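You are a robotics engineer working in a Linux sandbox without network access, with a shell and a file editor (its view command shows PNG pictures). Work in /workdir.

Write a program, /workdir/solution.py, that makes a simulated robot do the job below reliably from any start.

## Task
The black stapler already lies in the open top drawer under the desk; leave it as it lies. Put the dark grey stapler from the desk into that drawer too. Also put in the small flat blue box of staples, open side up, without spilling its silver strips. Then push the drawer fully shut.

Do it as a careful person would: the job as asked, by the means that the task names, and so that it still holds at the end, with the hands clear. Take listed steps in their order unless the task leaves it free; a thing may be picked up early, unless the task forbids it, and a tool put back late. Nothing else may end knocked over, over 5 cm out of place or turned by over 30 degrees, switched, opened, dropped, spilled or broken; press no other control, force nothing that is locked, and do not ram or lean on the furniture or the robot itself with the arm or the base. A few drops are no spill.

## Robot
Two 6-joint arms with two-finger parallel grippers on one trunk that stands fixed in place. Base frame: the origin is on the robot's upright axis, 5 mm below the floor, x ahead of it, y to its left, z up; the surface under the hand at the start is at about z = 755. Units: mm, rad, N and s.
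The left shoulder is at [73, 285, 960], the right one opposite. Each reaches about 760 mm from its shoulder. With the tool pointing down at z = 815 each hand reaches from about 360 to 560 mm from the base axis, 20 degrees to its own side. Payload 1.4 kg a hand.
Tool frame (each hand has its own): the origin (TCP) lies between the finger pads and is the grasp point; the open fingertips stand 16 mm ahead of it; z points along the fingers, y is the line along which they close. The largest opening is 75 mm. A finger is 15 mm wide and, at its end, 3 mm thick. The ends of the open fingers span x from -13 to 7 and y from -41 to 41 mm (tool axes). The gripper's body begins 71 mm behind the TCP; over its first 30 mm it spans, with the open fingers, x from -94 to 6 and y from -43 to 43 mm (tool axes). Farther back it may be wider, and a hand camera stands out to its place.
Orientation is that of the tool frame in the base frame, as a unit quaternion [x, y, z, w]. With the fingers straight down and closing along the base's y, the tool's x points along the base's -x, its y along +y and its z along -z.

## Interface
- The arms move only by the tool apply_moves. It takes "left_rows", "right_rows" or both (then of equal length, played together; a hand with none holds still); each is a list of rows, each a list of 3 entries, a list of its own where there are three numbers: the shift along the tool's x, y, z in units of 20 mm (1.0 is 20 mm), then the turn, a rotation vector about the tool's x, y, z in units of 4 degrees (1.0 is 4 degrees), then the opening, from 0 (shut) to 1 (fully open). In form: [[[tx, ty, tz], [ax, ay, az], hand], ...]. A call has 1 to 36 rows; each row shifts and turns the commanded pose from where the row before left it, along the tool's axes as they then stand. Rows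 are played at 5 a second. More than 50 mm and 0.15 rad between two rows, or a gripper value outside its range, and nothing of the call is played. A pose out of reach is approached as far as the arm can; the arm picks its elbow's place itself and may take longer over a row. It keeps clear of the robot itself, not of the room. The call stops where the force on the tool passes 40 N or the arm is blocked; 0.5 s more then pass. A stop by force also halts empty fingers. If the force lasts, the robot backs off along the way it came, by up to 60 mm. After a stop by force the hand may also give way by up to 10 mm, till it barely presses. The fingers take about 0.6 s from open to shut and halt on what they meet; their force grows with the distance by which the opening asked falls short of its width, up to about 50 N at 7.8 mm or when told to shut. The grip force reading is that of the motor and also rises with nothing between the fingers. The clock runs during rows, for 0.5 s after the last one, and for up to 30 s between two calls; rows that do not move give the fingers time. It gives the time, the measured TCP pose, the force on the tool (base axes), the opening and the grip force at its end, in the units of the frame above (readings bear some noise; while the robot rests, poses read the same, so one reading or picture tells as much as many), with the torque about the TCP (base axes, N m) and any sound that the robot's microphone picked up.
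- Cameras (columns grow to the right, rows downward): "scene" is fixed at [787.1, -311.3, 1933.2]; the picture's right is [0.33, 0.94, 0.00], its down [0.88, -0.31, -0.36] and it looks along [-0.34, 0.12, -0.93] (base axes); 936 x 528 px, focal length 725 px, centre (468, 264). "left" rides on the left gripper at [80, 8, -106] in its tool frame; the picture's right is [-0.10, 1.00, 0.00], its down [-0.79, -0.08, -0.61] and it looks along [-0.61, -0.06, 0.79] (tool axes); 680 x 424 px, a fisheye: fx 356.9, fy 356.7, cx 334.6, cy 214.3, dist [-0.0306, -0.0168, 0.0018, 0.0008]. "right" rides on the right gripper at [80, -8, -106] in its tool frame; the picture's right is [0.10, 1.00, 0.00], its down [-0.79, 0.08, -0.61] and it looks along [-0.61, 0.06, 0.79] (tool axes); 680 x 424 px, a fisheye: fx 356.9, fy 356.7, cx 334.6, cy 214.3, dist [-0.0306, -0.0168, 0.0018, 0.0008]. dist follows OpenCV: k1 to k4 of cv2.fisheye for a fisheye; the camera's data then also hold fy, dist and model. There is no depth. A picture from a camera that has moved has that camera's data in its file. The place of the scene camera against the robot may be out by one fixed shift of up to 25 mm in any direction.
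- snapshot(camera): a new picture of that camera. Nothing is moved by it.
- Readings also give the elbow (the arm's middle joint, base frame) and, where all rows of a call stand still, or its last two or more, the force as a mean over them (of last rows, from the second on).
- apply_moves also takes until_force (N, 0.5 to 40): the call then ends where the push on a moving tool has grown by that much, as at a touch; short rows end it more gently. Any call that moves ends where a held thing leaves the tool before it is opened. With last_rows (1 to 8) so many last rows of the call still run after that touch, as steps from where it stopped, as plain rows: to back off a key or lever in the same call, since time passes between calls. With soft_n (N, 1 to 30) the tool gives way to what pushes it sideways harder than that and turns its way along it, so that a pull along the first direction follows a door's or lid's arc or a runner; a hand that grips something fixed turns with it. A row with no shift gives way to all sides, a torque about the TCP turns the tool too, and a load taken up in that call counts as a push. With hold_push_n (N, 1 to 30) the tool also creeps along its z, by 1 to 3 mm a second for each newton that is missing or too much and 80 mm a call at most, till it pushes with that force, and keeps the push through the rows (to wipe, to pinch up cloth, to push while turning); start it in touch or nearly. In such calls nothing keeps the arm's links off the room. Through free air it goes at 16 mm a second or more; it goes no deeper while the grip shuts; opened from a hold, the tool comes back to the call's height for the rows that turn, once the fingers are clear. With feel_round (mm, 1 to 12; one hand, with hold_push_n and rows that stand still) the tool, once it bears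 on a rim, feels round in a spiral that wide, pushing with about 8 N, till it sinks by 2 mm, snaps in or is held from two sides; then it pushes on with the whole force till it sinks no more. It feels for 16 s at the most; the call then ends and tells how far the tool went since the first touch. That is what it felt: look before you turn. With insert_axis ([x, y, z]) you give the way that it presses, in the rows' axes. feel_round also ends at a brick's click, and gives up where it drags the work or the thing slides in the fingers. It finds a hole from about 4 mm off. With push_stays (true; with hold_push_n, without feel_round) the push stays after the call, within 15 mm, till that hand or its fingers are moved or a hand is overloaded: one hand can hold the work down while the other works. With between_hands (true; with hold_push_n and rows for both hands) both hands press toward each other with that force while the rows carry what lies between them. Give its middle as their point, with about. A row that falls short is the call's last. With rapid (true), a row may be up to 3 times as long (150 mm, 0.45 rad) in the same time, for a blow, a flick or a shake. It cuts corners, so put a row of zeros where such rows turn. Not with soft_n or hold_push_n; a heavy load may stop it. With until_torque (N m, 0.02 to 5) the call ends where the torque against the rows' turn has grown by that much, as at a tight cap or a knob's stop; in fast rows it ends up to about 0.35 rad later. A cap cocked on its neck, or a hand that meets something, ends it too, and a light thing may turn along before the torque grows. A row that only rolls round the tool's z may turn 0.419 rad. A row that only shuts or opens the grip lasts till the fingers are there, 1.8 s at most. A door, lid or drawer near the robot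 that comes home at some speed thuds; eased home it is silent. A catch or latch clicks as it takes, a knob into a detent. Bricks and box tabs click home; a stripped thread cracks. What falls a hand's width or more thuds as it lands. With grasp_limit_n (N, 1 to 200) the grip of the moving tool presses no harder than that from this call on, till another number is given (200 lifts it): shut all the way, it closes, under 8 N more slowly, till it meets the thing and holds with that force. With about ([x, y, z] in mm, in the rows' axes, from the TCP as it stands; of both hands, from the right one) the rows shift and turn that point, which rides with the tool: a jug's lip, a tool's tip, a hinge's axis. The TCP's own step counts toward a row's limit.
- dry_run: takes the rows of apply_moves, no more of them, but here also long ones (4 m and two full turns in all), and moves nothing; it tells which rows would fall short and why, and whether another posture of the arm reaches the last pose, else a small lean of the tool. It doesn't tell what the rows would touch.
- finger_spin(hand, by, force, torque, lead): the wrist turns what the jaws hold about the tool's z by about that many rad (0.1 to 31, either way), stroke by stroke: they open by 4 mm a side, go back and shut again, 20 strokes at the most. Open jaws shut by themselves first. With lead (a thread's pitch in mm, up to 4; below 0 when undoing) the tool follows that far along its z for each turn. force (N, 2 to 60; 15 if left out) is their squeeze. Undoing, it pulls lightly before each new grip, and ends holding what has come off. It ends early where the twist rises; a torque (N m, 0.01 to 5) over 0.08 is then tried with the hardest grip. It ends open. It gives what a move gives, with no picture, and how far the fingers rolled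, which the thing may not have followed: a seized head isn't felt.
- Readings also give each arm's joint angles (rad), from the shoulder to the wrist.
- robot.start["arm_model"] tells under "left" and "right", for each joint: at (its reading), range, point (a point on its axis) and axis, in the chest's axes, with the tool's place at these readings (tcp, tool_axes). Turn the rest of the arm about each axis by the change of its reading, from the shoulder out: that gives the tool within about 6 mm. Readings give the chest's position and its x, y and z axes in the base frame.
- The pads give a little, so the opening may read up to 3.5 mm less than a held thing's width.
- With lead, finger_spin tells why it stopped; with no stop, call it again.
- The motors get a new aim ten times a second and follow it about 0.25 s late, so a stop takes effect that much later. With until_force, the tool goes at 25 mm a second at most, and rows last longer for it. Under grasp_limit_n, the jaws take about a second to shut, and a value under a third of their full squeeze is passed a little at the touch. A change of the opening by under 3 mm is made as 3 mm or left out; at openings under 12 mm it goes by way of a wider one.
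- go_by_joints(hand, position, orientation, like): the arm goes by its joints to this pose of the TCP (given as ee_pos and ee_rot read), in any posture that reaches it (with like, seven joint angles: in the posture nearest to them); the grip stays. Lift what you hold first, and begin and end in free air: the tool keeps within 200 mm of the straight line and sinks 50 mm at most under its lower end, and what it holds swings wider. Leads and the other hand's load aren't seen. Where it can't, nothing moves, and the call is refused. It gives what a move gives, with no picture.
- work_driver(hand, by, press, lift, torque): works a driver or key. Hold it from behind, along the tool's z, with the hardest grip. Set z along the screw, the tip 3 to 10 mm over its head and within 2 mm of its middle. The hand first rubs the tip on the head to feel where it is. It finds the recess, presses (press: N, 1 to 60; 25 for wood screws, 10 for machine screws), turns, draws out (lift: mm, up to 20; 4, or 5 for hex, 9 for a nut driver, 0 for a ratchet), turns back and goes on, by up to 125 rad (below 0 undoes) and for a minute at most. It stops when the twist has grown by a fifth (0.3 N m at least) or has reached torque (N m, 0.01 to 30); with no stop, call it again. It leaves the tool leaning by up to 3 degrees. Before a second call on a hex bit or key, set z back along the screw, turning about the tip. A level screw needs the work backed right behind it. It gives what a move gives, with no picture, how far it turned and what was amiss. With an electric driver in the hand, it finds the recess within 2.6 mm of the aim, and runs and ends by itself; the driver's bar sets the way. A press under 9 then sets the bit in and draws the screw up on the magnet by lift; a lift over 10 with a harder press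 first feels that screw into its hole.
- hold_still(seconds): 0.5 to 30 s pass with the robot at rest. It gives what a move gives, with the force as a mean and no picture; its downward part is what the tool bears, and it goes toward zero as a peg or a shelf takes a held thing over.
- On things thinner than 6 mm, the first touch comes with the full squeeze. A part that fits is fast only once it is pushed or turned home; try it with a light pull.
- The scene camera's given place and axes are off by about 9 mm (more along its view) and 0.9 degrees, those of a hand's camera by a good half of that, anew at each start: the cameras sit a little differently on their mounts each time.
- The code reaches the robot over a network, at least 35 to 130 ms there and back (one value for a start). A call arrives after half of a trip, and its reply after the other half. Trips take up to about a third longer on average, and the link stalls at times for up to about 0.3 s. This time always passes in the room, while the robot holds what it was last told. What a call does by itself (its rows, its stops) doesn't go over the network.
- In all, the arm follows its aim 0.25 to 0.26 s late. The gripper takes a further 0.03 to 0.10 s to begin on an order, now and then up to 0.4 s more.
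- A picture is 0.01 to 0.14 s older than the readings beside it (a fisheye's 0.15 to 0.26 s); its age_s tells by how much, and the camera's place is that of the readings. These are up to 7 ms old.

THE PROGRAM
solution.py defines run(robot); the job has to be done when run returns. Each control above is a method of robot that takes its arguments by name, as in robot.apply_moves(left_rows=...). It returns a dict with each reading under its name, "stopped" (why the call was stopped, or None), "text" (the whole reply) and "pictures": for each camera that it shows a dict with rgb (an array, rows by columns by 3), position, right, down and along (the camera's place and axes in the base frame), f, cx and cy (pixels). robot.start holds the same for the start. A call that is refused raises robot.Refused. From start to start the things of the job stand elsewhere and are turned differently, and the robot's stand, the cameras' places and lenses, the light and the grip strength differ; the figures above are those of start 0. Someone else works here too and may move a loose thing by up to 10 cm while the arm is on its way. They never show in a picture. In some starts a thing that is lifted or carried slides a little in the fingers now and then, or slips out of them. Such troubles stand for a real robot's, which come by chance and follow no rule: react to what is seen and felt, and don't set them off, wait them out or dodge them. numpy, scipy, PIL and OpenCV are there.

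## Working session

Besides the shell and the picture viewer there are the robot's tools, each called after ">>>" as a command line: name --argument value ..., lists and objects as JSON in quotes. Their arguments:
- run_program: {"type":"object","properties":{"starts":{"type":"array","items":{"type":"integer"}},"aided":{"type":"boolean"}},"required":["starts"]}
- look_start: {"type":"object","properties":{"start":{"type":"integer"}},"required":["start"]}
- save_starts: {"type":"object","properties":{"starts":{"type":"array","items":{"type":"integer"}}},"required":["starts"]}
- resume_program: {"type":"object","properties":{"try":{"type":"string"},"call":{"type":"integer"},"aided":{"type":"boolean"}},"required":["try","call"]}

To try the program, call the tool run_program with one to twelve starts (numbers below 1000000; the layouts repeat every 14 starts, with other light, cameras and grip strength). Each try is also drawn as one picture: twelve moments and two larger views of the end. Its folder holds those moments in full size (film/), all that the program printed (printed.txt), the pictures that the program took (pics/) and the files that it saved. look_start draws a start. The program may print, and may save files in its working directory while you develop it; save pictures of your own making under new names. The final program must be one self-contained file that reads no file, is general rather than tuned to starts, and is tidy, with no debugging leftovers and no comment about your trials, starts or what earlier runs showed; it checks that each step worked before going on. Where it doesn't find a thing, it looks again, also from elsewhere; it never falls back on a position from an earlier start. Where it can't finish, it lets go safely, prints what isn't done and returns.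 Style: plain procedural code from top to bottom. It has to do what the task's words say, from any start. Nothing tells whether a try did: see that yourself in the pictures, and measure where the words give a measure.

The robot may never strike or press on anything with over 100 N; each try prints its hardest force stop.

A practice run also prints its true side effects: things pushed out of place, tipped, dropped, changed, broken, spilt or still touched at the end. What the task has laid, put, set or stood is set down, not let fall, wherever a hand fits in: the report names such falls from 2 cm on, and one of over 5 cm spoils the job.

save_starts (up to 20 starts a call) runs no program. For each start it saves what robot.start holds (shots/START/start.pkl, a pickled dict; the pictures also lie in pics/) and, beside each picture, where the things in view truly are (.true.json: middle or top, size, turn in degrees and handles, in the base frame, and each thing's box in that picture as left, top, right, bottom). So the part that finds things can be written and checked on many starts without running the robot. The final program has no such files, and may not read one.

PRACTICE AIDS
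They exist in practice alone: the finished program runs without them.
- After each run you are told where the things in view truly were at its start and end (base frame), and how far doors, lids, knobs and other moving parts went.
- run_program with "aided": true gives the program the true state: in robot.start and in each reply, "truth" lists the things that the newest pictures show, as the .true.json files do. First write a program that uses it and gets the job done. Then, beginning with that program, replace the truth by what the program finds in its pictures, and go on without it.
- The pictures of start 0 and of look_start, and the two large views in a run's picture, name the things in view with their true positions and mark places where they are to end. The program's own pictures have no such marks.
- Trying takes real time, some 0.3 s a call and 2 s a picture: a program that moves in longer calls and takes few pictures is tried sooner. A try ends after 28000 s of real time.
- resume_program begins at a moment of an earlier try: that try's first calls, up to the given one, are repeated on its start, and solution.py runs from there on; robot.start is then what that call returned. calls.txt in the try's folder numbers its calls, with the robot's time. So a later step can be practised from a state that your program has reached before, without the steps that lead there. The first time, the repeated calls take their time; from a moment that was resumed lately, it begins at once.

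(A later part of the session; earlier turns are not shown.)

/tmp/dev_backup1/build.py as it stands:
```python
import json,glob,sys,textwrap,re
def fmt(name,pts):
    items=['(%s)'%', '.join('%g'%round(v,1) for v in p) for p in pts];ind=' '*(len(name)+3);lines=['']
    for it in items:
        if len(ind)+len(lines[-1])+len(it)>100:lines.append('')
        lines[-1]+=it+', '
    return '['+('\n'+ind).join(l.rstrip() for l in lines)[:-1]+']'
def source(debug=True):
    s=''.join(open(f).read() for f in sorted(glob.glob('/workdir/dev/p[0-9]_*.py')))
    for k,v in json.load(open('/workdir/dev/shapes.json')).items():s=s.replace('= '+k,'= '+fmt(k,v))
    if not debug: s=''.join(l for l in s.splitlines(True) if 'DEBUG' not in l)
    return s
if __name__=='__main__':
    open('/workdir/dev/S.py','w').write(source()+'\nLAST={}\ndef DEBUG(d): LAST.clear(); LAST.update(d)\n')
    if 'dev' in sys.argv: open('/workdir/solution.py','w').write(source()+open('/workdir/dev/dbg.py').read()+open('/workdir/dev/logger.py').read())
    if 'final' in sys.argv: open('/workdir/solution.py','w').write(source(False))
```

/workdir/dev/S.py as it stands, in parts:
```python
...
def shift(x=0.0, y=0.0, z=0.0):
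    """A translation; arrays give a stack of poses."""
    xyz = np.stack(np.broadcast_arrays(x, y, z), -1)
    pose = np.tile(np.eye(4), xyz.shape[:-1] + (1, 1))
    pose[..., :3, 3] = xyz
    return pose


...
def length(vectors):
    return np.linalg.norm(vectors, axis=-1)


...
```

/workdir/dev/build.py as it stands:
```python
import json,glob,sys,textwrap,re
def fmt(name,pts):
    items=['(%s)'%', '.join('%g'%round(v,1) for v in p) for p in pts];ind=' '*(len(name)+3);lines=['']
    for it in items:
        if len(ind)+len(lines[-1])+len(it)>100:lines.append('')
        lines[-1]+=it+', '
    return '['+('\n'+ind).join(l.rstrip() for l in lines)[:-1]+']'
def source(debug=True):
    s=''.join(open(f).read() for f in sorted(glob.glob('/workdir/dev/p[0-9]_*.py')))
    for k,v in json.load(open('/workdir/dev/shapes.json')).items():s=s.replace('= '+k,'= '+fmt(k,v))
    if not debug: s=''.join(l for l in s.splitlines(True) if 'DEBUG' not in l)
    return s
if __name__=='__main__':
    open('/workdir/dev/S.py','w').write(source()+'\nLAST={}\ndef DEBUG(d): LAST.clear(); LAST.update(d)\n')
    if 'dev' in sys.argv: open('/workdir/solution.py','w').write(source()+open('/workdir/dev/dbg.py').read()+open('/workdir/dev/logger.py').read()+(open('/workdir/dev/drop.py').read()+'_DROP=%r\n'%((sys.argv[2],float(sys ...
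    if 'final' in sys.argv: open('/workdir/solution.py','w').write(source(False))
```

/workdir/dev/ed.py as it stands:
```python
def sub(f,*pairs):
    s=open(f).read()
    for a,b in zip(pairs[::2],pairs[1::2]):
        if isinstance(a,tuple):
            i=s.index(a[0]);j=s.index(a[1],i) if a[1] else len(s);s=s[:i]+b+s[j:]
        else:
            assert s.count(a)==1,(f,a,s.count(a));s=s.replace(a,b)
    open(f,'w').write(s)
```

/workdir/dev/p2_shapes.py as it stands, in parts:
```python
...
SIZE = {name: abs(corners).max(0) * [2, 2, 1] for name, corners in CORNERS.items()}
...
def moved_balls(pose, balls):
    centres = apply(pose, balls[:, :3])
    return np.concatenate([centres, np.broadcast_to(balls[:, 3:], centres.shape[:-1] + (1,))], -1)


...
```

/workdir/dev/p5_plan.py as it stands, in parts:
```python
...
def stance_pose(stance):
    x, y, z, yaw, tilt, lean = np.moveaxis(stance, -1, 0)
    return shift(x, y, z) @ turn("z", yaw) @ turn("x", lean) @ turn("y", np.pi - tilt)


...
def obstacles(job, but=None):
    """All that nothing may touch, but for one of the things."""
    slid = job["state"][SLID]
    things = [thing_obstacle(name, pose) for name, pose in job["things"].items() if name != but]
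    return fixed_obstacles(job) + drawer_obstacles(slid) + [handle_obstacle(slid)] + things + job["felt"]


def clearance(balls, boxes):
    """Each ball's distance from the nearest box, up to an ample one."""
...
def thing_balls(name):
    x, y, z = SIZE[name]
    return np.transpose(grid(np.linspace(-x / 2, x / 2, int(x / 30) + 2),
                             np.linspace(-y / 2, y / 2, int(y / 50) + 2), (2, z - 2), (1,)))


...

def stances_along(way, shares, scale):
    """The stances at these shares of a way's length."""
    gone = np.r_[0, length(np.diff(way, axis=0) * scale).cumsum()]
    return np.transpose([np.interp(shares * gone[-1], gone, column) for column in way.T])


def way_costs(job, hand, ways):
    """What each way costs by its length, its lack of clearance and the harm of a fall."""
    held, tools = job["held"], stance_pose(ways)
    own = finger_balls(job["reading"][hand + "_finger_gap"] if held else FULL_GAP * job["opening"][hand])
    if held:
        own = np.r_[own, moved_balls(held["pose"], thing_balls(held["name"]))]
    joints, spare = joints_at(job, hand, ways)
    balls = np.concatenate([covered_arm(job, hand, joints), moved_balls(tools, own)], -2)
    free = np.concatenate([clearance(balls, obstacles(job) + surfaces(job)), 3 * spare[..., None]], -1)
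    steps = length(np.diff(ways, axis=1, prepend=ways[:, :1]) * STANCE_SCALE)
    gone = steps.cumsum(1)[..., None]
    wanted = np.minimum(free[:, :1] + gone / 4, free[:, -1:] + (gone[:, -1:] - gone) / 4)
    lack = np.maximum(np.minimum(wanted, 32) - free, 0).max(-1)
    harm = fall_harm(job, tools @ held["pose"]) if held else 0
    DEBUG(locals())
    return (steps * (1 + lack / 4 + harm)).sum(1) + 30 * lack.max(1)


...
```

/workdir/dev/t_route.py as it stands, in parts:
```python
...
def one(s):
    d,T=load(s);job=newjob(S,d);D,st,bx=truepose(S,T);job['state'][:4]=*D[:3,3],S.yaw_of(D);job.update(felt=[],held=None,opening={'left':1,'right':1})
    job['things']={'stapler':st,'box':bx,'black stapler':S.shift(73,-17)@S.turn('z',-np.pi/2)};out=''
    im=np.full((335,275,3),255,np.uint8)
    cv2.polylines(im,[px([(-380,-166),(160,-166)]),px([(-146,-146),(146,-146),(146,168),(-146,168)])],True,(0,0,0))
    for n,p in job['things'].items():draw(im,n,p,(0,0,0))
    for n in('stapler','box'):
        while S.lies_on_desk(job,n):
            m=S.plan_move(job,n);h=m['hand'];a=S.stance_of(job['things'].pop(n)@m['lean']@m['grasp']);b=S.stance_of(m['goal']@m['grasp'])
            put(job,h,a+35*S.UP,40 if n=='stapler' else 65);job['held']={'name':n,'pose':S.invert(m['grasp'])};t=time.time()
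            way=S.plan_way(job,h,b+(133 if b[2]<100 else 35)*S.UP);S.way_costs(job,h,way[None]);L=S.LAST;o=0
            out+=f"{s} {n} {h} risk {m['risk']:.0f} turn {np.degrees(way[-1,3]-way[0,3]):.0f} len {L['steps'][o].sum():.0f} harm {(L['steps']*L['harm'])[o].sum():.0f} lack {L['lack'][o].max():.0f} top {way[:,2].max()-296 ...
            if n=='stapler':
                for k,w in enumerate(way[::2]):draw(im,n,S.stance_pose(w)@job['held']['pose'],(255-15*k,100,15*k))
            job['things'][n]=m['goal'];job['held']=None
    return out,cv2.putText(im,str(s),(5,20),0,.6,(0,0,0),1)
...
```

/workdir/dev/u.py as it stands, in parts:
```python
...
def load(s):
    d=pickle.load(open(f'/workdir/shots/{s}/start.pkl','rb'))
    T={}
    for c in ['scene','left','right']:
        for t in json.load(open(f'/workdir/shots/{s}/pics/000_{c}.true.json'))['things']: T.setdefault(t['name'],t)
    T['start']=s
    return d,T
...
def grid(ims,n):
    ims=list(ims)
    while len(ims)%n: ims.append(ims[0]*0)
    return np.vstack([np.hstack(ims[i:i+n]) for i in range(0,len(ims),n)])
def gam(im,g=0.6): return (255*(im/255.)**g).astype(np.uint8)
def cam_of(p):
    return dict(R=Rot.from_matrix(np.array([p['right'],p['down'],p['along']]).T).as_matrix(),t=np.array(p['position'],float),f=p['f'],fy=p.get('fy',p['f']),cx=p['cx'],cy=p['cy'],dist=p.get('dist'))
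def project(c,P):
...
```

>>> run_program --starts '[200,201,202,203,204,205,206,207,208,209,210,211]'

```text
start 200: the program ran to its end; ended at 208 s after 119 calls; force stops 0; side effects: none; picture: runs/018_start200/film.png
truly, at the start (base frame, mm): grey stapler middle [297.0, -256.0, 774.0], turned -8.0 degrees; top desk drawer top [502.0, 41.0, 478.0], turned -176.0 degrees; staple box middle [431.0, -230.0, 765.0], turned -176.0 degrees; top drawer middle [503.0, 55.0, 505.0], slid to 341.0 (shut 0.0, open 350.0); grey stapler lever middle [298.0, -248.0, 802.0], turned to -0.0 degrees (shut 0.0, open 10.0); grey stapler tray middle [299.0, -244.0, 785.0], slid to 0.2 (shut 0.0, open 82.0); staple strip middle [405.0, -233.0, 765.0], turned -173.0 degrees; staple strip middle [431.0, -231.0, 765.0], turned -176.0 degrees; staple strip middle [457.0, -228.0, 765.0], turned -179.0 degrees; drawer key middle [339.0, 214.0, 588.0], turned to 0.0 degrees (shut 0.0, open 90.0)
truly, at the end (base frame, mm): top drawer middle [524.0, -285.0, 505.0], slid to -0.0 (shut 0.0, open 350.0); desk lamp middle [155.0, -773.0, 986.0], turned -86.0 degrees; desk lamp switch middle [229.0, -815.0, 780.0], slid to -0.0 (shut 0.0, open 2.0); desk lamp plug middle [361.0, -875.0, 928.0], turned -176.0 degrees; white box lid middle [584.0, -761.0, 942.0], turned -176.0 degrees; desk lamp cord middle [355.0, -839.0, 802.0]
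truly, parts that move: top drawer slides from 0 (shut) to 350 (open) mm: 341 at the start, -0 to 341 on the way, -0 at the end; grey stapler lever turns from 0 (shut) to 10 (open) degrees: -0 at the start, -0 to -0 on the way, -0 at the end; grey stapler tray slides from 0 (shut) to 82 (open) mm: 0.2 at the start, 0.1 to 0.2 on the way, 0.2 at the end; drawer key turns from 0 (shut) to 90 (open) degrees: 0 at the start, 0 to 0 on the way, 0 at the end; grey stapler release button slides from 0 (shut) to 3 (open) mm: -0 at the start, -0 to -0 on the way, -0 at the end; grey stapler magazine turns from 0 (shut) to 6 (open) degrees: 0 at the start, 0 to 0 on the way, 0 at the end; black stapler lever turns from 0 (shut) to 12 (open) degrees: -0 at the start, -0 to -0 on the way, -0 at the end; black stapler magazine turns from 0 (shut) to 8 (open) degrees: 0 at the start, 0 to 0 on the way, 0 at the end
Done: both things are in the drawer and it is shut.

start 201: the program ran to its end; ended at 167 s after 94 calls; force stops 0; side effects: none; picture: runs/018_start201/film.png
truly, at the start (base frame, mm): grey stapler middle [219.0, -373.0, 765.0], turned 172.0 degrees; top desk drawer top [463.0, 4.0, 470.0], turned -179.0 degrees; staple box middle [379.0, -263.0, 756.0], turned -179.0 degrees; top drawer middle [464.0, 18.0, 496.0], slid to 341.0 (shut 0.0, open 350.0); staple strip middle [353.0, -266.0, 756.0], turned -176.0 degrees; staple strip middle [379.0, -264.0, 756.0], turned -179.0 degrees; grey stapler release button middle [229.0, -304.0, 765.0], slid to -0.0 (shut 0.0, open 3.0); staple strip middle [405.0, -263.0, 756.0], turned 178.0 degrees; grey stapler lever middle [218.0, -380.0, 793.0], turned to -0.0 degrees (shut 0.0, open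 10.0); drawer key middle [307.0, 184.0, 579.0], turned to 0.0 degrees (shut 0.0, open 90.0)
truly, at the end (base frame, mm): top drawer middle [469.0, -323.0, 496.0], slid to -0.0 (shut 0.0, open 350.0); desk lamp middle [78.0, -793.0, 977.0], turned -89.0 degrees; white box lid middle [507.0, -801.0, 933.0], turned -179.0 degrees; white storage box middle [507.0, -801.0, 849.0], turned -179.0 degrees
truly, parts that move: top drawer slides from 0 (shut) to 350 (open) mm: 341 at the start, 0 to 341 on the way, -0 at the end; grey stapler release button slides from 0 (shut) to 3 (open) mm: -0 at the start, -0 to -0 on the way, -0 at the end; grey stapler lever turns from 0 (shut) to 10 (open) degrees: -0 at the start, -0 to 0.1 on the way, -0 at the end; drawer key turns from 0 (shut) to 90 (open) degrees: 0 at the start, 0 to 0 on the way, 0 at the end; grey stapler tray slides from 0 (shut) to 82 (open) mm: 0.2 at the start, 0.1 to 0.2 on the way, 0.1 at the end; black stapler lever turns from 0 (shut) to 12 (open) degrees: -0 at the start, -0 to -0 on the way, -0 at the end; middle drawer slides from 0 (shut) to 350 (open) mm: 0 at the start, 0 to 0 on the way, 0 at the end; lock bar slides from 0 (shut) to 6 (open) mm: -0 at the start, -0 to -0 on the way, -0 at the end
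Done: both things are in the drawer and it is shut.

start 202: the program ran to its end; ended at 244 s after 127 calls; force stops 0; side effects: none; picture: runs/018_start202/film.png
truly, at the start (base frame, mm): grey stapler middle [298.0, -267.0, 763.0], turned -171.0 degrees; top desk drawer top [534.0, 45.0, 467.0], turned -176.0 degrees; staple box middle [467.0, -227.0, 754.0], turned -176.0 degrees; top drawer middle [534.0, 59.0, 493.0], slid to 341.0 (shut 0.0, open 350.0); grey stapler lever middle [300.0, -275.0, 790.0], turned to -0.0 degrees (shut 0.0, open 10.0); staple strip middle [441.0, -231.0, 754.0], turned -173.0 degrees; grey stapler release button middle [288.0, -198.0, 762.0], slid to -0.0 (shut 0.0, open 3.0); staple strip middle [467.0, -228.0, 754.0], turned -176.0 degrees; staple strip middle [493.0, -225.0, 754.0], turned -179.0 degrees; drawer key middle [367.0, 215.0, 576.0], turned to 0.0 degrees (shut 0.0, open 90.0)
truly, at the end (base frame, mm): top drawer middle [560.0, -281.0, 493.0], slid to -0.0 (shut 0.0, open 350.0); desk lamp middle [199.0, -775.0, 974.0], turned -86.0 degrees; desk lamp switch middle [275.0, -816.0, 768.0], slid to -0.0 (shut 0.0, open 2.0); invoice top sheet middle [-79.0, -556.0, 747.0], its own corners [[-20.0, -442.0, 747.0], [-166.0, -461.0, 747.0], [-139.0, -669.0, 747.0], [8.0, -650.0, 747.0]], 100% lying open; desk lamp plug middle [407.0, -874.0, 917.0], turned -176.0 degrees; desk lamp cord middle [401.0, -838.0, 790.0]
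truly, parts that move: top drawer slides from 0 (shut) to 350 (open) mm: 341 at the start, -0 to 341 on the way, -0 at the end; grey stapler lever turns from 0 (shut) to 10 (open) degrees: -0 at the start, -0 to -0 on the way, -0 at the end; grey stapler release button slides from 0 (shut) to 3 (open) mm: -0 at the start, -0 to -0 on the way, -0 at the end; drawer key turns from 0 (shut) to 90 (open) degrees: 0 at the start, 0 to 0 on the way, 0 at the end; desk lamp switch slides from 0 (shut) to 2 (open) mm: -0 at the start, -0 to -0 on the way, -0 at the end; black stapler lever turns from 0 (shut) to 12 (open) degrees: -0 at the start, -0 to -0 on the way, -0 at the end; black stapler release button slides from 0 (shut) to 3 (open) mm: -0 at the start, -0 to -0 on the way, -0 at the end; lock bar slides from 0 (shut) to 6 (open) mm: -0 at the start, -0 to -0 on the way, -0 at the end
Done: both things are in the drawer and it is shut.

start 203: the program ran to its end; ended at 228 s after 95 calls; force stops 0; side effects: staple strip tipped; staple strip tipped; staple strip was pushed out of place; staple strip was pushed out of place; picture: runs/018_start203/film.png
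truly, at the start (base frame, mm): grey stapler middle [242.0, -441.0, 757.0], turned 54.0 degrees; top desk drawer top [454.0, -93.0, 461.0], turned 174.0 degrees; staple box middle [339.0, -348.0, 748.0], turned 174.0 degrees; top drawer middle [457.0, -80.0, 488.0], slid to 341.0 (shut 0.0, open 350.0); grey stapler lever middle [236.0, -436.0, 785.0], turned to -0.0 degrees (shut 0.0, open 10.0); grey stapler tray middle [233.0, -434.0, 768.0], slid to 0.2 (shut 0.0, open 82.0); grey stapler magazine middle [245.0, -443.0, 772.0], turned to 0.0 degrees (shut 0.0, open 6.0); staple strip middle [313.0, -348.0, 748.0], turned 177.0 degrees; staple strip middle [339.0, -350.0, 748.0], turned 174.0 degrees; staple strip middle [364.0, -351.0, 748.0], turned 171.0 degrees; grey stapler release button middle [299.0, -482.0, 756.0], slid to -0.0 (shut 0.0, open 3.0); drawer key middle [321.0, 104.0, 570.0], turned to 0.0 degrees (shut 0.0, open 90.0)
truly, at the end (base frame, mm): top drawer middle [421.0, -419.0, 488.0], slid to 0.0 (shut 0.0, open 350.0); drawer key middle [285.0, -235.0, 570.0], turned to 0.0 degrees (shut 0.0, open 90.0)
truly, parts that move: top drawer slides from 0 (shut) to 350 (open) mm: 341 at the start, 0 to 341 on the way, 0 at the end; grey stapler lever turns from 0 (shut) to 10 (open) degrees: -0 at the start, -0 to 6.3 on the way, -0 at the end; grey stapler tray slides from 0 (shut) to 82 (open) mm: 0.2 at the start, 0.2 to 0.2 on the way, 0.2 at the end; grey stapler magazine turns from 0 (shut) to 6 (open) degrees: 0 at the start, 0 to 6.3 on the way, 0 at the end; grey stapler release button slides from 0 (shut) to 3 (open) mm: -0 at the start, -0 to -0 on the way, -0 at the end; drawer key turns from 0 (shut) to 90 (open) degrees: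 0 at the start, 0 to 0 on the way, 0 at the end; black stapler lever turns from 0 (shut) to 12 (open) degrees: -0 at the start, -0 to -0 on the way, -0 at the end; black stapler tray slides from 0 (shut) to 82 (open) mm: 0.2 at the start, 0.2 to 0.2 on the way, 0.2 at the end
Not done: the box was not found.

start 204: the program ran to its end; ended at 164 s after 99 calls; force stops 0; side effects: none; picture: runs/018_start204/film.png
truly, at the start (base frame, mm): grey stapler middle [286.0, -449.0, 764.0], turned 47.0 degrees; top desk drawer top [520.0, -52.0, 468.0], turned -179.0 degrees; staple box middle [434.0, -319.0, 755.0], turned -179.0 degrees; top drawer middle [521.0, -38.0, 495.0], slid to 341.0 (shut 0.0, open 350.0); grey stapler lever middle [280.0, -444.0, 792.0], turned to -0.0 degrees (shut 0.0, open 10.0); grey stapler tray middle [277.0, -441.0, 775.0], slid to 0.2 (shut 0.0, open 82.0); grey stapler magazine middle [288.0, -451.0, 780.0], turned to 0.0 degrees (shut 0.0, open 6.0); staple strip middle [408.0, -321.0, 755.0], turned -176.0 degrees; staple strip middle [434.0, -320.0, 755.0], turned -179.0 degrees; staple strip middle [460.0, -318.0, 755.0], turned 178.0 degrees; drawer key middle [365.0, 129.0, 577.0], turned to 0.0 degrees (shut 0.0, open 90.0)
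truly, at the end (base frame, mm): top drawer middle [524.0, -379.0, 495.0], slid to -0.0 (shut 0.0, open 350.0); desk lamp middle [130.0, -847.0, 976.0], turned -89.0 degrees
truly, parts that move: top drawer slides from 0 (shut) to 350 (open) mm: 341 at the start, -0 to 341 on the way, -0 at the end; grey stapler lever turns from 0 (shut) to 10 (open) degrees: -0 at the start, -0 to -0 on the way, -0 at the end; grey stapler tray slides from 0 (shut) to 82 (open) mm: 0.2 at the start, 0 to 0.2 on the way, 0 at the end; grey stapler magazine turns from 0 (shut) to 6 (open) degrees: 0 at the start, 0 to 0 on the way, 0 at the end; drawer key turns from 0 (shut) to 90 (open) degrees: 0 at the start, 0 to 0 on the way, 0 at the end; black stapler lever turns from 0 (shut) to 12 (open) degrees: -0 at the start, -0 to -0 on the way, -0 at the end; middle drawer slides from 0 (shut) to 350 (open) mm: 0 at the start, 0 to 0 on the way, 0 at the end; lock bar slides from 0 (shut) to 6 (open) mm: -0 at the start, -0 to -0 on the way, -0 at the end
Done: both things are in the drawer and it is shut.

start 205: the program ran to its end; ended at 187 s after 98 calls; force stops 0; side effects: none; picture: runs/018_start205/film.png
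truly, at the start (base frame, mm): grey stapler middle [301.0, -486.0, 769.0], turned -21.0 degrees; top desk drawer top [528.0, -105.0, 473.0], turned 175.0 degrees; staple box middle [415.0, -361.0, 760.0], turned 175.0 degrees; top drawer middle [530.0, -91.0, 500.0], slid to 341.0 (shut 0.0, open 350.0); grey stapler lever middle [304.0, -479.0, 797.0], turned to -0.0 degrees (shut 0.0, open 10.0); grey stapler tray middle [305.0, -476.0, 780.0], slid to 0.2 (shut 0.0, open 82.0); grey stapler magazine middle [300.0, -489.0, 785.0], turned to 0.0 degrees (shut 0.0, open 6.0); staple strip middle [389.0, -361.0, 760.0], turned 178.0 degrees; staple strip middle [415.0, -362.0, 760.0], turned 175.0 degrees; staple strip middle [441.0, -364.0, 760.0], turned 172.0 degrees; drawer key middle [392.0, 91.0, 582.0], turned to 0.0 degrees (shut 0.0, open 90.0)
truly, at the end (base frame, mm): top drawer middle [498.0, -431.0, 500.0], slid to -0.0 (shut 0.0, open 350.0); drawer key middle [361.0, -248.0, 582.0], turned to 0.0 degrees (shut 0.0, open 90.0)
truly, parts that move: top drawer slides from 0 (shut) to 350 (open) mm: 341 at the start, -0 to 341 on the way, -0 at the end; grey stapler lever turns from 0 (shut) to 10 (open) degrees: -0 at the start, -0 to -0 on the way, -0 at the end; grey stapler tray slides from 0 (shut) to 82 (open) mm: 0.2 at the start, 0 to 0.2 on the way, 0 at the end; grey stapler magazine turns from 0 (shut) to 6 (open) degrees: 0 at the start, 0 to 0 on the way, 0 at the end; drawer key turns from 0 (shut) to 90 (open) degrees: 0 at the start, 0 to 0 on the way, 0 at the end; black stapler lever turns from 0 (shut) to 12 (open) degrees: -0 at the start, -0 to -0 on the way, -0 at the end; middle drawer slides from 0 (shut) to 350 (open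) mm: 0 at the start, 0 to 0 on the way, 0 at the end; lock bar slides from 0 (shut) to 6 (open) mm: -0 at the start, -0 to -0 on the way, -0 at the end
Done: both things are in the drawer and it is shut.

start 206: the program ran to its end; ended at 179 s after 102 calls; force stops 0; side effects: none; picture: runs/018_start206/film.png
truly, at the start (base frame, mm): grey stapler middle [297.0, -465.0, 758.0], turned 115.0 degrees; top desk drawer top [518.0, -81.0, 462.0], turned 177.0 degrees; staple box middle [415.0, -342.0, 749.0], turned 177.0 degrees; top drawer middle [520.0, -68.0, 488.0], slid to 341.0 (shut 0.0, open 350.0); staple strip middle [389.0, -342.0, 749.0], turned 180.0 degrees; staple strip middle [415.0, -343.0, 749.0], turned 177.0 degrees; grey stapler lever middle [290.0, -468.0, 786.0], turned to -0.0 degrees (shut 0.0, open 10.0); grey stapler release button middle [361.0, -436.0, 757.0], slid to -0.0 (shut 0.0, open 3.0); staple strip middle [441.0, -343.0, 749.0], turned 174.0 degrees; grey stapler magazine middle [300.0, -464.0, 773.0], turned to 0.0 degrees (shut 0.0, open 6.0); grey stapler tray middle [287.0, -470.0, 769.0], slid to 0.2 (shut 0.0, open 82.0); drawer key middle [376.0, 110.0, 571.0], turned to 0.0 degrees (shut 0.0, open 90.0)
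truly, at the end (base frame, mm): top drawer middle [500.0, -408.0, 488.0], slid to -0.0 (shut 0.0, open 350.0); drawer key middle [356.0, -231.0, 571.0], turned to 0.0 degrees (shut 0.0, open 90.0)
truly, parts that move: top drawer slides from 0 (shut) to 350 (open) mm: 341 at the start, -0 to 341 on the way, -0 at the end; grey stapler lever turns from 0 (shut) to 10 (open) degrees: -0 at the start, -0 to -0 on the way, -0 at the end; grey stapler release button slides from 0 (shut) to 3 (open) mm: -0 at the start, -0 to -0 on the way, -0 at the end; grey stapler magazine turns from 0 (shut) to 6 (open) degrees: 0 at the start, 0 to 0 on the way, 0 at the end; grey stapler tray slides from 0 (shut) to 82 (open) mm: 0.2 at the start, 0 to 0.2 on the way, 0 at the end; drawer key turns from 0 (shut) to 90 (open) degrees: 0 at the start, 0 to 0 on the way, 0 at the end; black stapler lever turns from 0 (shut) to 12 (open) degrees: -0 at the start, -0 to -0 on the way, -0 at the end; middle drawer slides from 0 (shut) to 350 (open) mm: 0 at the start, 0 to 0 on the way, 0 at the end
Done: both things are in the drawer and it is shut.

start 207: the program ran to its end; ended at 185 s after 99 calls; force stops 0; side effects: none; picture: runs/018_start207/film.png
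truly, at the start (base frame, mm): grey stapler middle [281.0, -301.0, 776.0], turned 140.0 degrees; top desk drawer top [524.0, -42.0, 480.0], turned -178.0 degrees; staple box middle [445.0, -310.0, 767.0], turned -178.0 degrees; top drawer middle [525.0, -28.0, 507.0], slid to 341.0 (shut 0.0, open 350.0); grey stapler lever middle [276.0, -307.0, 804.0], turned to -0.0 degrees (shut 0.0, open 10.0); grey stapler magazine middle [283.0, -298.0, 791.0], turned to 0.0 degrees (shut 0.0, open 6.0); grey stapler release button middle [326.0, -247.0, 775.0], slid to -0.0 (shut 0.0, open 3.0); grey stapler tray middle [274.0, -310.0, 787.0], slid to 0.2 (shut 0.0, open 82.0); staple strip middle [419.0, -313.0, 767.0], turned -175.0 degrees; staple strip middle [445.0, -311.0, 767.0], turned -178.0 degrees; staple strip middle [471.0, -309.0, 767.0], turned 179.0 degrees; drawer key middle [365.0, 136.0, 589.0], turned to 0.0 degrees (shut 0.0, open 90.0)
truly, at the end (base frame, mm): top drawer middle [537.0, -369.0, 507.0], slid to -0.0 (shut 0.0, open 350.0); desk lamp middle [154.0, -846.0, 988.0], turned -88.0 degrees; drawer key middle [377.0, -205.0, 589.0], turned to 0.0 degrees (shut 0.0, open 90.0)
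truly, parts that move: top drawer slides from 0 (shut) to 350 (open) mm: 341 at the start, -0 to 341 on the way, -0 at the end; grey stapler lever turns from 0 (shut) to 10 (open) degrees: -0 at the start, -0 to -0 on the way, -0 at the end; grey stapler magazine turns from 0 (shut) to 6 (open) degrees: 0 at the start, 0 to 0 on the way, 0 at the end; grey stapler release button slides from 0 (shut) to 3 (open) mm: -0 at the start, -0 to -0 on the way, -0 at the end; grey stapler tray slides from 0 (shut) to 82 (open) mm: 0.2 at the start, 0 to 0.2 on the way, 0 at the end; drawer key turns from 0 (shut) to 90 (open) degrees: 0 at the start, 0 to 0 on the way, 0 at the end; black stapler lever turns from 0 (shut) to 12 (open) degrees: -0 at the start, -0 to -0 on the way, -0 at the end; middle drawer slides from 0 (shut) to 350 (open) mm: 0 at the start, 0 to 0 on the way, 0 at the end
Done: both things are in the drawer and it is shut.

start 208: the program ran to its end; ended at 248 s after 149 calls; force stops 0; side effects: none; picture: runs/018_start208/film.png
truly, at the start (base frame, mm): grey stapler middle [456.0, -211.0, 760.0], turned -141.0 degrees; top desk drawer top [458.0, 200.0, 464.0], turned -141.0 degrees; staple box middle [558.0, -61.0, 751.0], turned -141.0 degrees; top drawer middle [450.0, 211.0, 491.0], slid to 341.0 (shut 0.0, open 350.0); grey stapler release button middle [412.0, -157.0, 760.0], slid to -0.0 (shut 0.0, open 3.0); grey stapler lever middle [461.0, -217.0, 788.0], turned to -0.0 degrees (shut 0.0, open 10.0); staple strip middle [540.0, -79.0, 751.0], turned -138.0 degrees; staple strip middle [559.0, -62.0, 751.0], turned -141.0 degrees; staple strip middle [578.0, -45.0, 751.0], turned -144.0 degrees; drawer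 key middle [224.0, 244.0, 573.0], turned to 0.0 degrees (shut 0.0, open 90.0)
truly, at the end (base frame, mm): top drawer middle [666.0, -52.0, 491.0], slid to -0.0 (shut 0.0, open 350.0); invoice top sheet middle [299.0, -643.0, 745.0], its own corners [[283.0, -516.0, 745.0], [173.0, -616.0, 745.0], [315.0, -771.0, 745.0], [424.0, -671.0, 745.0]], 100% lying open; invoice bottom sheet middle [294.0, -644.0, 744.0], its own corners [[274.0, -517.0, 744.0], [168.0, -619.0, 744.0], [313.0, -771.0, 744.0], [420.0, -668.0, 744.0]], 100% lying open; order form top sheet middle [149.0, -760.0, 745.0], its own corners [[148.0, -632.0, 745.0], [28.0, -717.0, 745.0], [149.0, -889.0, 745.0], [270.0, -803.0, 745.0]], 100% lying open; order form bottom sheet middle [144.0, -760.0, 744.0], its own corners [[140.0, -632.0, 744.0], [22.0, -721.0, 744.0], [148.0, -889.0, 744.0], [266.0, -800.0, 744.0]], 100% lying open
truly, parts that move: top drawer slides from 0 (shut) to 350 (open) mm: 341 at the start, -0 to 341 on the way, -0 at the end; grey stapler release button slides from 0 (shut) to 3 (open) mm: -0 at the start, -0 to -0 on the way, -0 at the end; grey stapler lever turns from 0 (shut) to 10 (open) degrees: -0 at the start, -0 to -0 on the way, -0 at the end; drawer key turns from 0 (shut) to 90 (open) degrees: 0 at the start, 0 to 0 on the way, 0 at the end; lock bar slides from 0 (shut) to 6 (open) mm: -0 at the start, -0 to -0 on the way, -0 at the end; black stapler lever turns from 0 (shut) to 12 (open) degrees: -0 at the start, -0 to -0 on the way, -0 at the end; black stapler release button slides from 0 (shut) to 3 (open) mm: -0 at the start, -0 to -0 on the way, -0 at the end; middle drawer slides from 0 (shut) to 350 (open) mm: 0 at the start, 0 to 0 on the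 way, 0 at the end
Done: both things are in the drawer and it is shut.

start 209: the program ran to its end; ended at 161 s after 92 calls; force stops 0; side effects: none; picture: runs/018_start209/film.png
truly, at the start (base frame, mm): grey stapler middle [228.0, -417.0, 762.0], turned 156.0 degrees; top desk drawer top [455.0, -47.0, 466.0], turned 177.0 degrees; staple box middle [352.0, -307.0, 753.0], turned 177.0 degrees; top drawer middle [456.0, -33.0, 493.0], slid to 341.0 (shut 0.0, open 350.0); grey stapler lever middle [225.0, -424.0, 790.0], turned to -0.0 degrees (shut 0.0, open 10.0); grey stapler release button middle [257.0, -353.0, 761.0], slid to -0.0 (shut 0.0, open 3.0); staple strip middle [326.0, -308.0, 753.0], turned 180.0 degrees; staple strip middle [352.0, -309.0, 753.0], turned 177.0 degrees; staple strip middle [378.0, -309.0, 753.0], turned 174.0 degrees; drawer key middle [311.0, 144.0, 575.0], turned to 0.0 degrees (shut 0.0, open 90.0)
truly, at the end (base frame, mm): top drawer middle [438.0, -373.0, 493.0], slid to -0.0 (shut 0.0, open 350.0); white box lid middle [443.0, -853.0, 930.0], turned 177.0 degrees
truly, parts that move: top drawer slides from 0 (shut) to 350 (open) mm: 341 at the start, -0 to 341 on the way, -0 at the end; grey stapler lever turns from 0 (shut) to 10 (open) degrees: -0 at the start, -0 to -0 on the way, -0 at the end; grey stapler release button slides from 0 (shut) to 3 (open) mm: -0 at the start, -0 to -0 on the way, -0 at the end; drawer key turns from 0 (shut) to 90 (open) degrees: 0 at the start, 0 to 0 on the way, 0 at the end; grey stapler tray slides from 0 (shut) to 82 (open) mm: 0.2 at the start, 0 to 0.2 on the way, 0 at the end; black stapler lever turns from 0 (shut) to 12 (open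) degrees: -0 at the start, -0 to -0 on the way, -0 at the end; middle drawer slides from 0 (shut) to 350 (open) mm: 0 at the start, 0 to 0 on the way, 0 at the end; lock bar slides from 0 (shut) to 6 (open) mm: -0 at the start, -0 to -0 on the way, -0 at the end
Done: both things are in the drawer and it is shut.

start 210: the program ran to its end; ended at 177 s after 104 calls; force stops 0; side effects: none; picture: runs/018_start210/film.png
truly, at the start (base frame, mm): grey stapler middle [236.0, -370.0, 774.0], turned 89.0 degrees; top desk drawer top [525.0, -103.0, 478.0], turned 175.0 degrees; staple box middle [415.0, -361.0, 765.0], turned 175.0 degrees; top drawer middle [527.0, -90.0, 504.0], slid to 341.0 (shut 0.0, open 350.0); grey stapler lever middle [229.0, -370.0, 801.0], turned to -0.0 degrees (shut 0.0, open 10.0); grey stapler magazine middle [240.0, -370.0, 789.0], turned to 0.0 degrees (shut 0.0, open 6.0); grey stapler tray middle [225.0, -370.0, 784.0], slid to 0.2 (shut 0.0, open 82.0); staple strip middle [389.0, -361.0, 765.0], turned 178.0 degrees; staple strip middle [415.0, -362.0, 765.0], turned 175.0 degrees; staple strip middle [441.0, -363.0, 765.0], turned 172.0 degrees; drawer key middle [388.0, 91.0, 587.0], turned to 0.0 degrees (shut 0.0, open 90.0)
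truly, at the end (base frame, mm): top drawer middle [498.0, -429.0, 504.0], slid to -0.0 (shut 0.0, open 350.0); drawer key middle [359.0, -248.0, 587.0], turned to 0.0 degrees (shut 0.0, open 90.0)
truly, parts that move: top drawer slides from 0 (shut) to 350 (open) mm: 341 at the start, -0 to 341 on the way, -0 at the end; grey stapler lever turns from 0 (shut) to 10 (open) degrees: -0 at the start, -0 to -0 on the way, -0 at the end; grey stapler magazine turns from 0 (shut) to 6 (open) degrees: 0 at the start, 0 to 0 on the way, 0 at the end; grey stapler tray slides from 0 (shut) to 82 (open) mm: 0.2 at the start, 0 to 0.2 on the way, 0 at the end; drawer key turns from 0 (shut) to 90 (open) degrees: 0 at the start, 0 to 0 on the way, 0 at the end; black stapler lever turns from 0 (shut) to 12 (open) degrees: -0 at the start, -0 to -0 on the way, -0 at the end; middle drawer slides from 0 (shut) to 350 (open) mm: 0 at the start, 0 to 0 on the way, 0 at the end; lock bar slides from 0 (shut) to 6 (open) mm: -0 at the start, -0 to -0 on the way, -0 at the end
Done: both things are in the drawer and it is shut.

start 211: the program ran to its end; ended at 207 s after 125 calls; force stops 0; side effects: none; picture: runs/018_start211/film.png
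truly, at the start (base frame, mm): grey stapler middle [278.0, -373.0, 764.0], turned 93.0 degrees; top desk drawer top [518.0, -62.0, 468.0], turned 176.0 degrees; staple box middle [411.0, -320.0, 755.0], turned 176.0 degrees; top drawer middle [520.0, -48.0, 495.0], slid to 341.0 (shut 0.0, open 350.0); grey stapler lever middle [271.0, -373.0, 792.0], turned to -0.0 degrees (shut 0.0, open 10.0); grey stapler magazine middle [282.0, -372.0, 780.0], turned to 0.0 degrees (shut 0.0, open 6.0); grey stapler tray middle [267.0, -373.0, 775.0], slid to 0.2 (shut 0.0, open 82.0); grey stapler release button middle [348.0, -369.0, 763.0], slid to -0.0 (shut 0.0, open 3.0); staple strip middle [385.0, -320.0, 755.0], turned 179.0 degrees; staple strip middle [411.0, -321.0, 755.0], turned 176.0 degrees; staple strip middle [437.0, -322.0, 755.0], turned 173.0 degrees; drawer key middle [379.0, 132.0, 577.0], turned to 0.0 degrees (shut 0.0, open 90.0)
truly, at the end (base frame, mm): top drawer middle [495.0, -388.0, 495.0], slid to -0.0 (shut 0.0, open 350.0); desk lamp middle [63.0, -821.0, 976.0], turned -94.0 degrees
truly, parts that move: top drawer slides from 0 (shut) to 350 (open) mm: 341 at the start, -0 to 341 on the way, -0 at the end; grey stapler lever turns from 0 (shut) to 10 (open) degrees: -0 at the start, -0 to -0 on the way, -0 at the end; grey stapler magazine turns from 0 (shut) to 6 (open) degrees: 0 at the start, 0 to 0 on the way, 0 at the end; grey stapler tray slides from 0 (shut) to 82 (open) mm: 0.2 at the start, 0 to 0.2 on the way, 0 at the end; grey stapler release button slides from 0 (shut) to 3 (open) mm: -0 at the start, -0 to -0 on the way, -0 at the end; drawer key turns from 0 (shut) to 90 (open) degrees: 0 at the start, 0 to 0 on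 the way, 0 at the end; black stapler lever turns from 0 (shut) to 12 (open) degrees: -0 at the start, -0 to -0 on the way, -0 at the end; black stapler magazine turns from 0 (shut) to 8 (open) degrees: 0 at the start, 0 to 0 on the way, 0 at the end
Done: both things are in the drawer and it is shut.
```

```bash
cd /workdir/runs/018_start203; cat printed.txt; ls . pics | head -70 | tr '\n' ' '; sed -n '30,75p' calls.txt | cut -c1-130; cat ../018_*/printed.txt | sort | uniq -c
```

```text
Not done: the box was not found.
.: calls.txt film film.png pics printed.txt solution.py  pics: 000_left.json 000_left.png 000_right.json 000_right.png 000_scene.json 000_scene.png 001_right.json 001_right.png 002_left.json 002_left.png 003_scene.json 003_scene.png 004_scene.json 004_scene.png 005_scene.json 005_scene.png 009_right.json 009_right.png 012_right.json 012_right.png 014_right.json 014_right.png 026_right.json 026_right.png 029_right.json 029_right.png 031_right.json 031_right.png 041_right.json 041_right.png 046_right.json 046_right.png 047_scene.json 047_scene.png 048_right.json 048_right.png 050_left.json 050_left.png 054_scene.json 054_scene.png 057_right.json 057_right.png 059_scene.json 059_scene.png 060_right.json 060_right.png 061_left.json 061_left.png 064_scene.json 064_scene.png 066_right.json 066_right.png 069_right.json 069_right.png 072_right.json 072_right.png 074_right.json 074_right.png 077_right.json 077_right.png 079_right.json 30 58.2 s apply_moves
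31 59.2 s apply_moves
32 60.2 s apply_moves
33 61.2 s apply_moves
34 61.3 s snapshot
35 63.1 s apply_moves
36 64.5 s apply_moves
37 66.4 s apply_moves
38 66.5 s snapshot
39 70.2 s snapshot
40 80.8 s snapshot
41 90.5 s snapshot
42 101.3 s apply_moves
43 101.5 s snapshot
44 107.8 s apply_moves
45 107.9 s snapshot
46 111.9 s apply_moves
47 112.0 s snapshot
48 113.7 s snapshot
49 116.5 s snapshot
50 120.5 s apply_moves
51 120.6 s snapshot
52 124.4 s apply_moves
53 124.5 s snapshot
54 131.3 s apply_moves
55 131.5 s snapshot
56 138.6 s apply_moves
57 138.8 s snapshot
58 145.8 s apply_moves
59 145.9 s snapshot
60 151.7 s apply_moves
61 151.8 s snapshot
62 159.6 s apply_moves
63 159.7 s snapshot
64 165.9 s apply_moves
65 166.0 s snapshot
66 172.6 s apply_moves
67 172.7 s snapshot
68 173.8 s snapshot
69 177.9 s apply_moves
70 184.4 s apply_moves
71 184.5 s snapshot
72 186.4 s apply_moves
73 188.1 s apply_moves
74 189.9 s apply_moves
75 191.5 s apply_moves
     11 Done: both things are in the drawer and it is shut.
      1 Not done: the box was not found.
```

View /workdir/runs/018_start203/film.png

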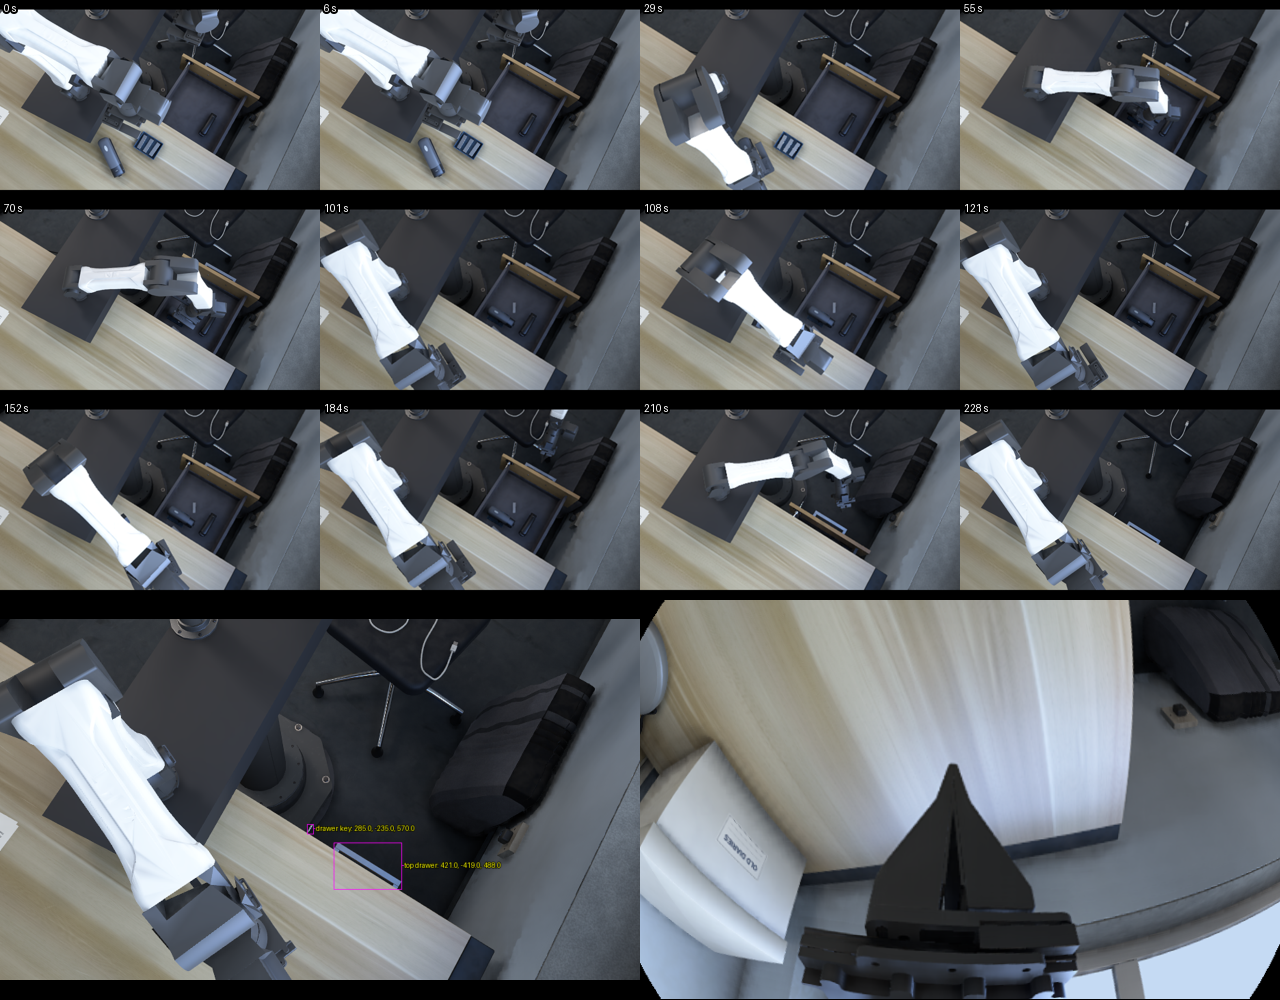

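```bash
cd /workdir/dev; python3 - <<'EOF'
from u import *
ims=[cv2.putText(gam(cv2.imread(f'/workdir/runs/018_start203/pics/{n}.png'),.7),n,(5,20),0,.6,(0,255,255),2) for n in ('014_right','026_right','029_right','041_right')]
cv2.imwrite('v.png',grid(ims,2))
for n in ('014_right','026_right','029_right','031_right','041_right'):print(n,json.load(open(f'/workdir/runs/018_start203/pics/{n}.json'))['position'])
EOF
sed -n '1,30p' ../runs/018_start203/calls.txt | tr '\n' ';'
```

```text
014_right [173.6, -399.3, 950.0]
026_right [177.6, -399.4, 922.0]
029_right [311.1, -146.0, 734.4]
031_right [310.1, -141.3, 710.9]
041_right [312.5, -139.9, 644.5]
1 1.5 s snapshot;2 2.3 s snapshot;3 3.1 s snapshot;4 4.8 s snapshot;5 6.5 s snapshot;6 15.2 s apply_moves;7 18.2 s apply_moves;8 18.4 s snapshot;9 23.4 s apply_moves;10 23.5 s snapshot;11 25.6 s apply_moves;12 25.7 s snapshot;13 27.6 s apply_moves;14 29.4 s apply_moves;15 30.9 s apply_moves;16 31.9 s apply_moves;17 32.9 s apply_moves;18 34.0 s apply_moves;19 35.0 s apply_moves;20 37.2 s apply_moves;21 39.0 s apply_moves;22 39.1 s snapshot;23 47.6 s apply_moves;24 47.7 s snapshot;25 51.0 s apply_moves;26 51.1 s snapshot;27 54.7 s apply_moves;28 56.1 s apply_moves;29 57.1 s apply_moves;30 58.2 s apply_moves;
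```

View /workdir/dev/v.png

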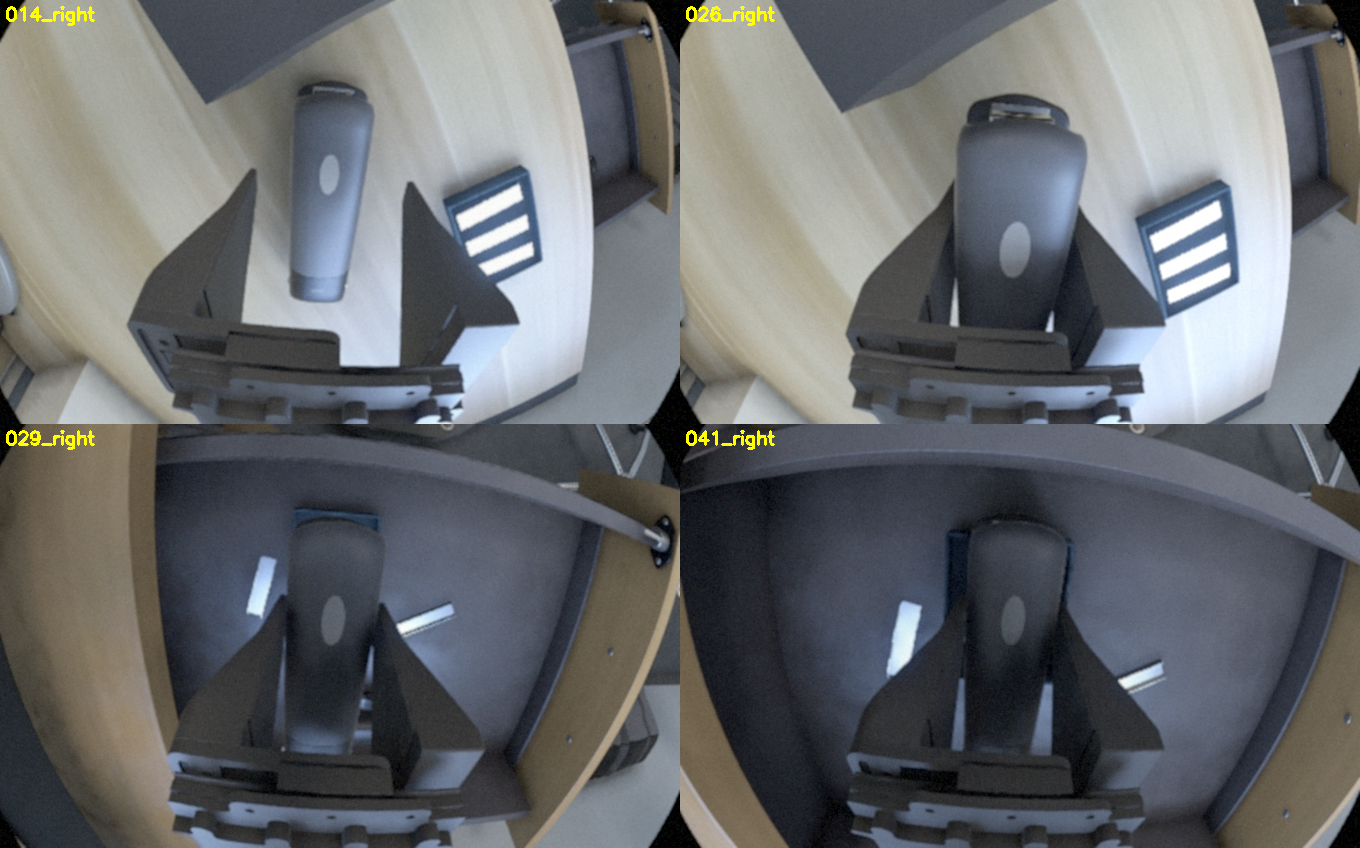

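```bash
cd /workdir/dev; export OMP_NUM_THREADS=1; python3 - <<'EOF'
from ed import sub
sub('p5_plan.py','''    steps = length(np.diff(ways, axis=1''','''    if held:
        free = np.concatenate([free, room_to_hang(job, tools @ held["pose"]) + 17], -1)
    steps = length(np.diff(ways, axis=1''','''def stances_along(''','''def room_to_hang(job, poses):
    """The held thing's clearance at each pose, should it have slid down to the fingertips."""
    name = job["held"]["name"]
    return clearance(moved_balls(shift(z=-0.8 * SIZE[name][2]) @ poses, thing_balls(name)), obstacles(job))


def stances_along(''')
sub('t_route.py',"lack {L['lack'][o].max():.0f}","lack {L['lack'][o].max():.0f} hang {S.room_to_hang(job,S.stance_pose(S.stances_along(way,np.linspace(0,1,200),S.STANCE_SCALE))@job['held']['pose']).min():.0f}")
EOF
python3 build.py; python3 t_route.py | sed 's/| [0-9]* box.*//' | cut -c1-230
```

```text
0 stapler right risk 24 turn -4 len 547 harm 375 lack 0 hang -0 top 44 t 1.5 
1 stapler right risk 39 turn -82 len 651 harm 595 lack 1 hang 14 top 48 t 1.5 
2 stapler right risk 21 turn 55 len 594 harm 442 lack 1 hang 15 top 66 t 1.5 
3 stapler right risk 22 turn 100 len 701 harm 464 lack 0 hang 12 top 63 t 1.5 
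4 stapler right risk 53 turn -153 len 405 harm 135 lack 0 hang 34 top 35 t 0.8 | 4 stapler left risk 29 turn 75 len 573 harm 1217 lack 0 hang 13 top 83 t 1.6 
5 stapler right risk 70 turn -81 len 700 harm 509 lack 1 hang 16 top 67 t 1.5 
6 stapler right risk 62 turn 10 len 61 harm 21 lack 0 hang 45 top 35 t 0.8 | 6 stapler left risk 36 turn 75 len 595 harm 1445 lack 0 hang 12 top 85 t 1.5 
7 stapler right risk 20 turn 30 len 542 harm 1069 lack 0 hang 7 top 83 t 1.6 
8 stapler right risk 27 turn 43 len 642 harm 454 lack 0 hang 13 top 61 t 1.5 
9 stapler right risk 21 turn 106 len 768 harm 666 lack 0 hang 19 top 81 t 1.5 
10 stapler right risk 15 turn -28 len 619 harm 439 lack 0 hang 14 top 56 t 1.5 
11 stapler right risk 33 turn -48 len 537 harm 384 lack 0 hang 14 top 54 t 1.6 
12 stapler right risk 88 turn 0 len 68 harm 24 lack 0 hang 45 top 35 t 0.7 | 12 stapler left risk 66 turn -60 len 636 harm 680 lack 0 hang 11 top 53 t 1.6 
13 stapler right risk 26 turn 51 len 605 harm 1260 lack 1 hang 14 top 84 t 1.6 
```

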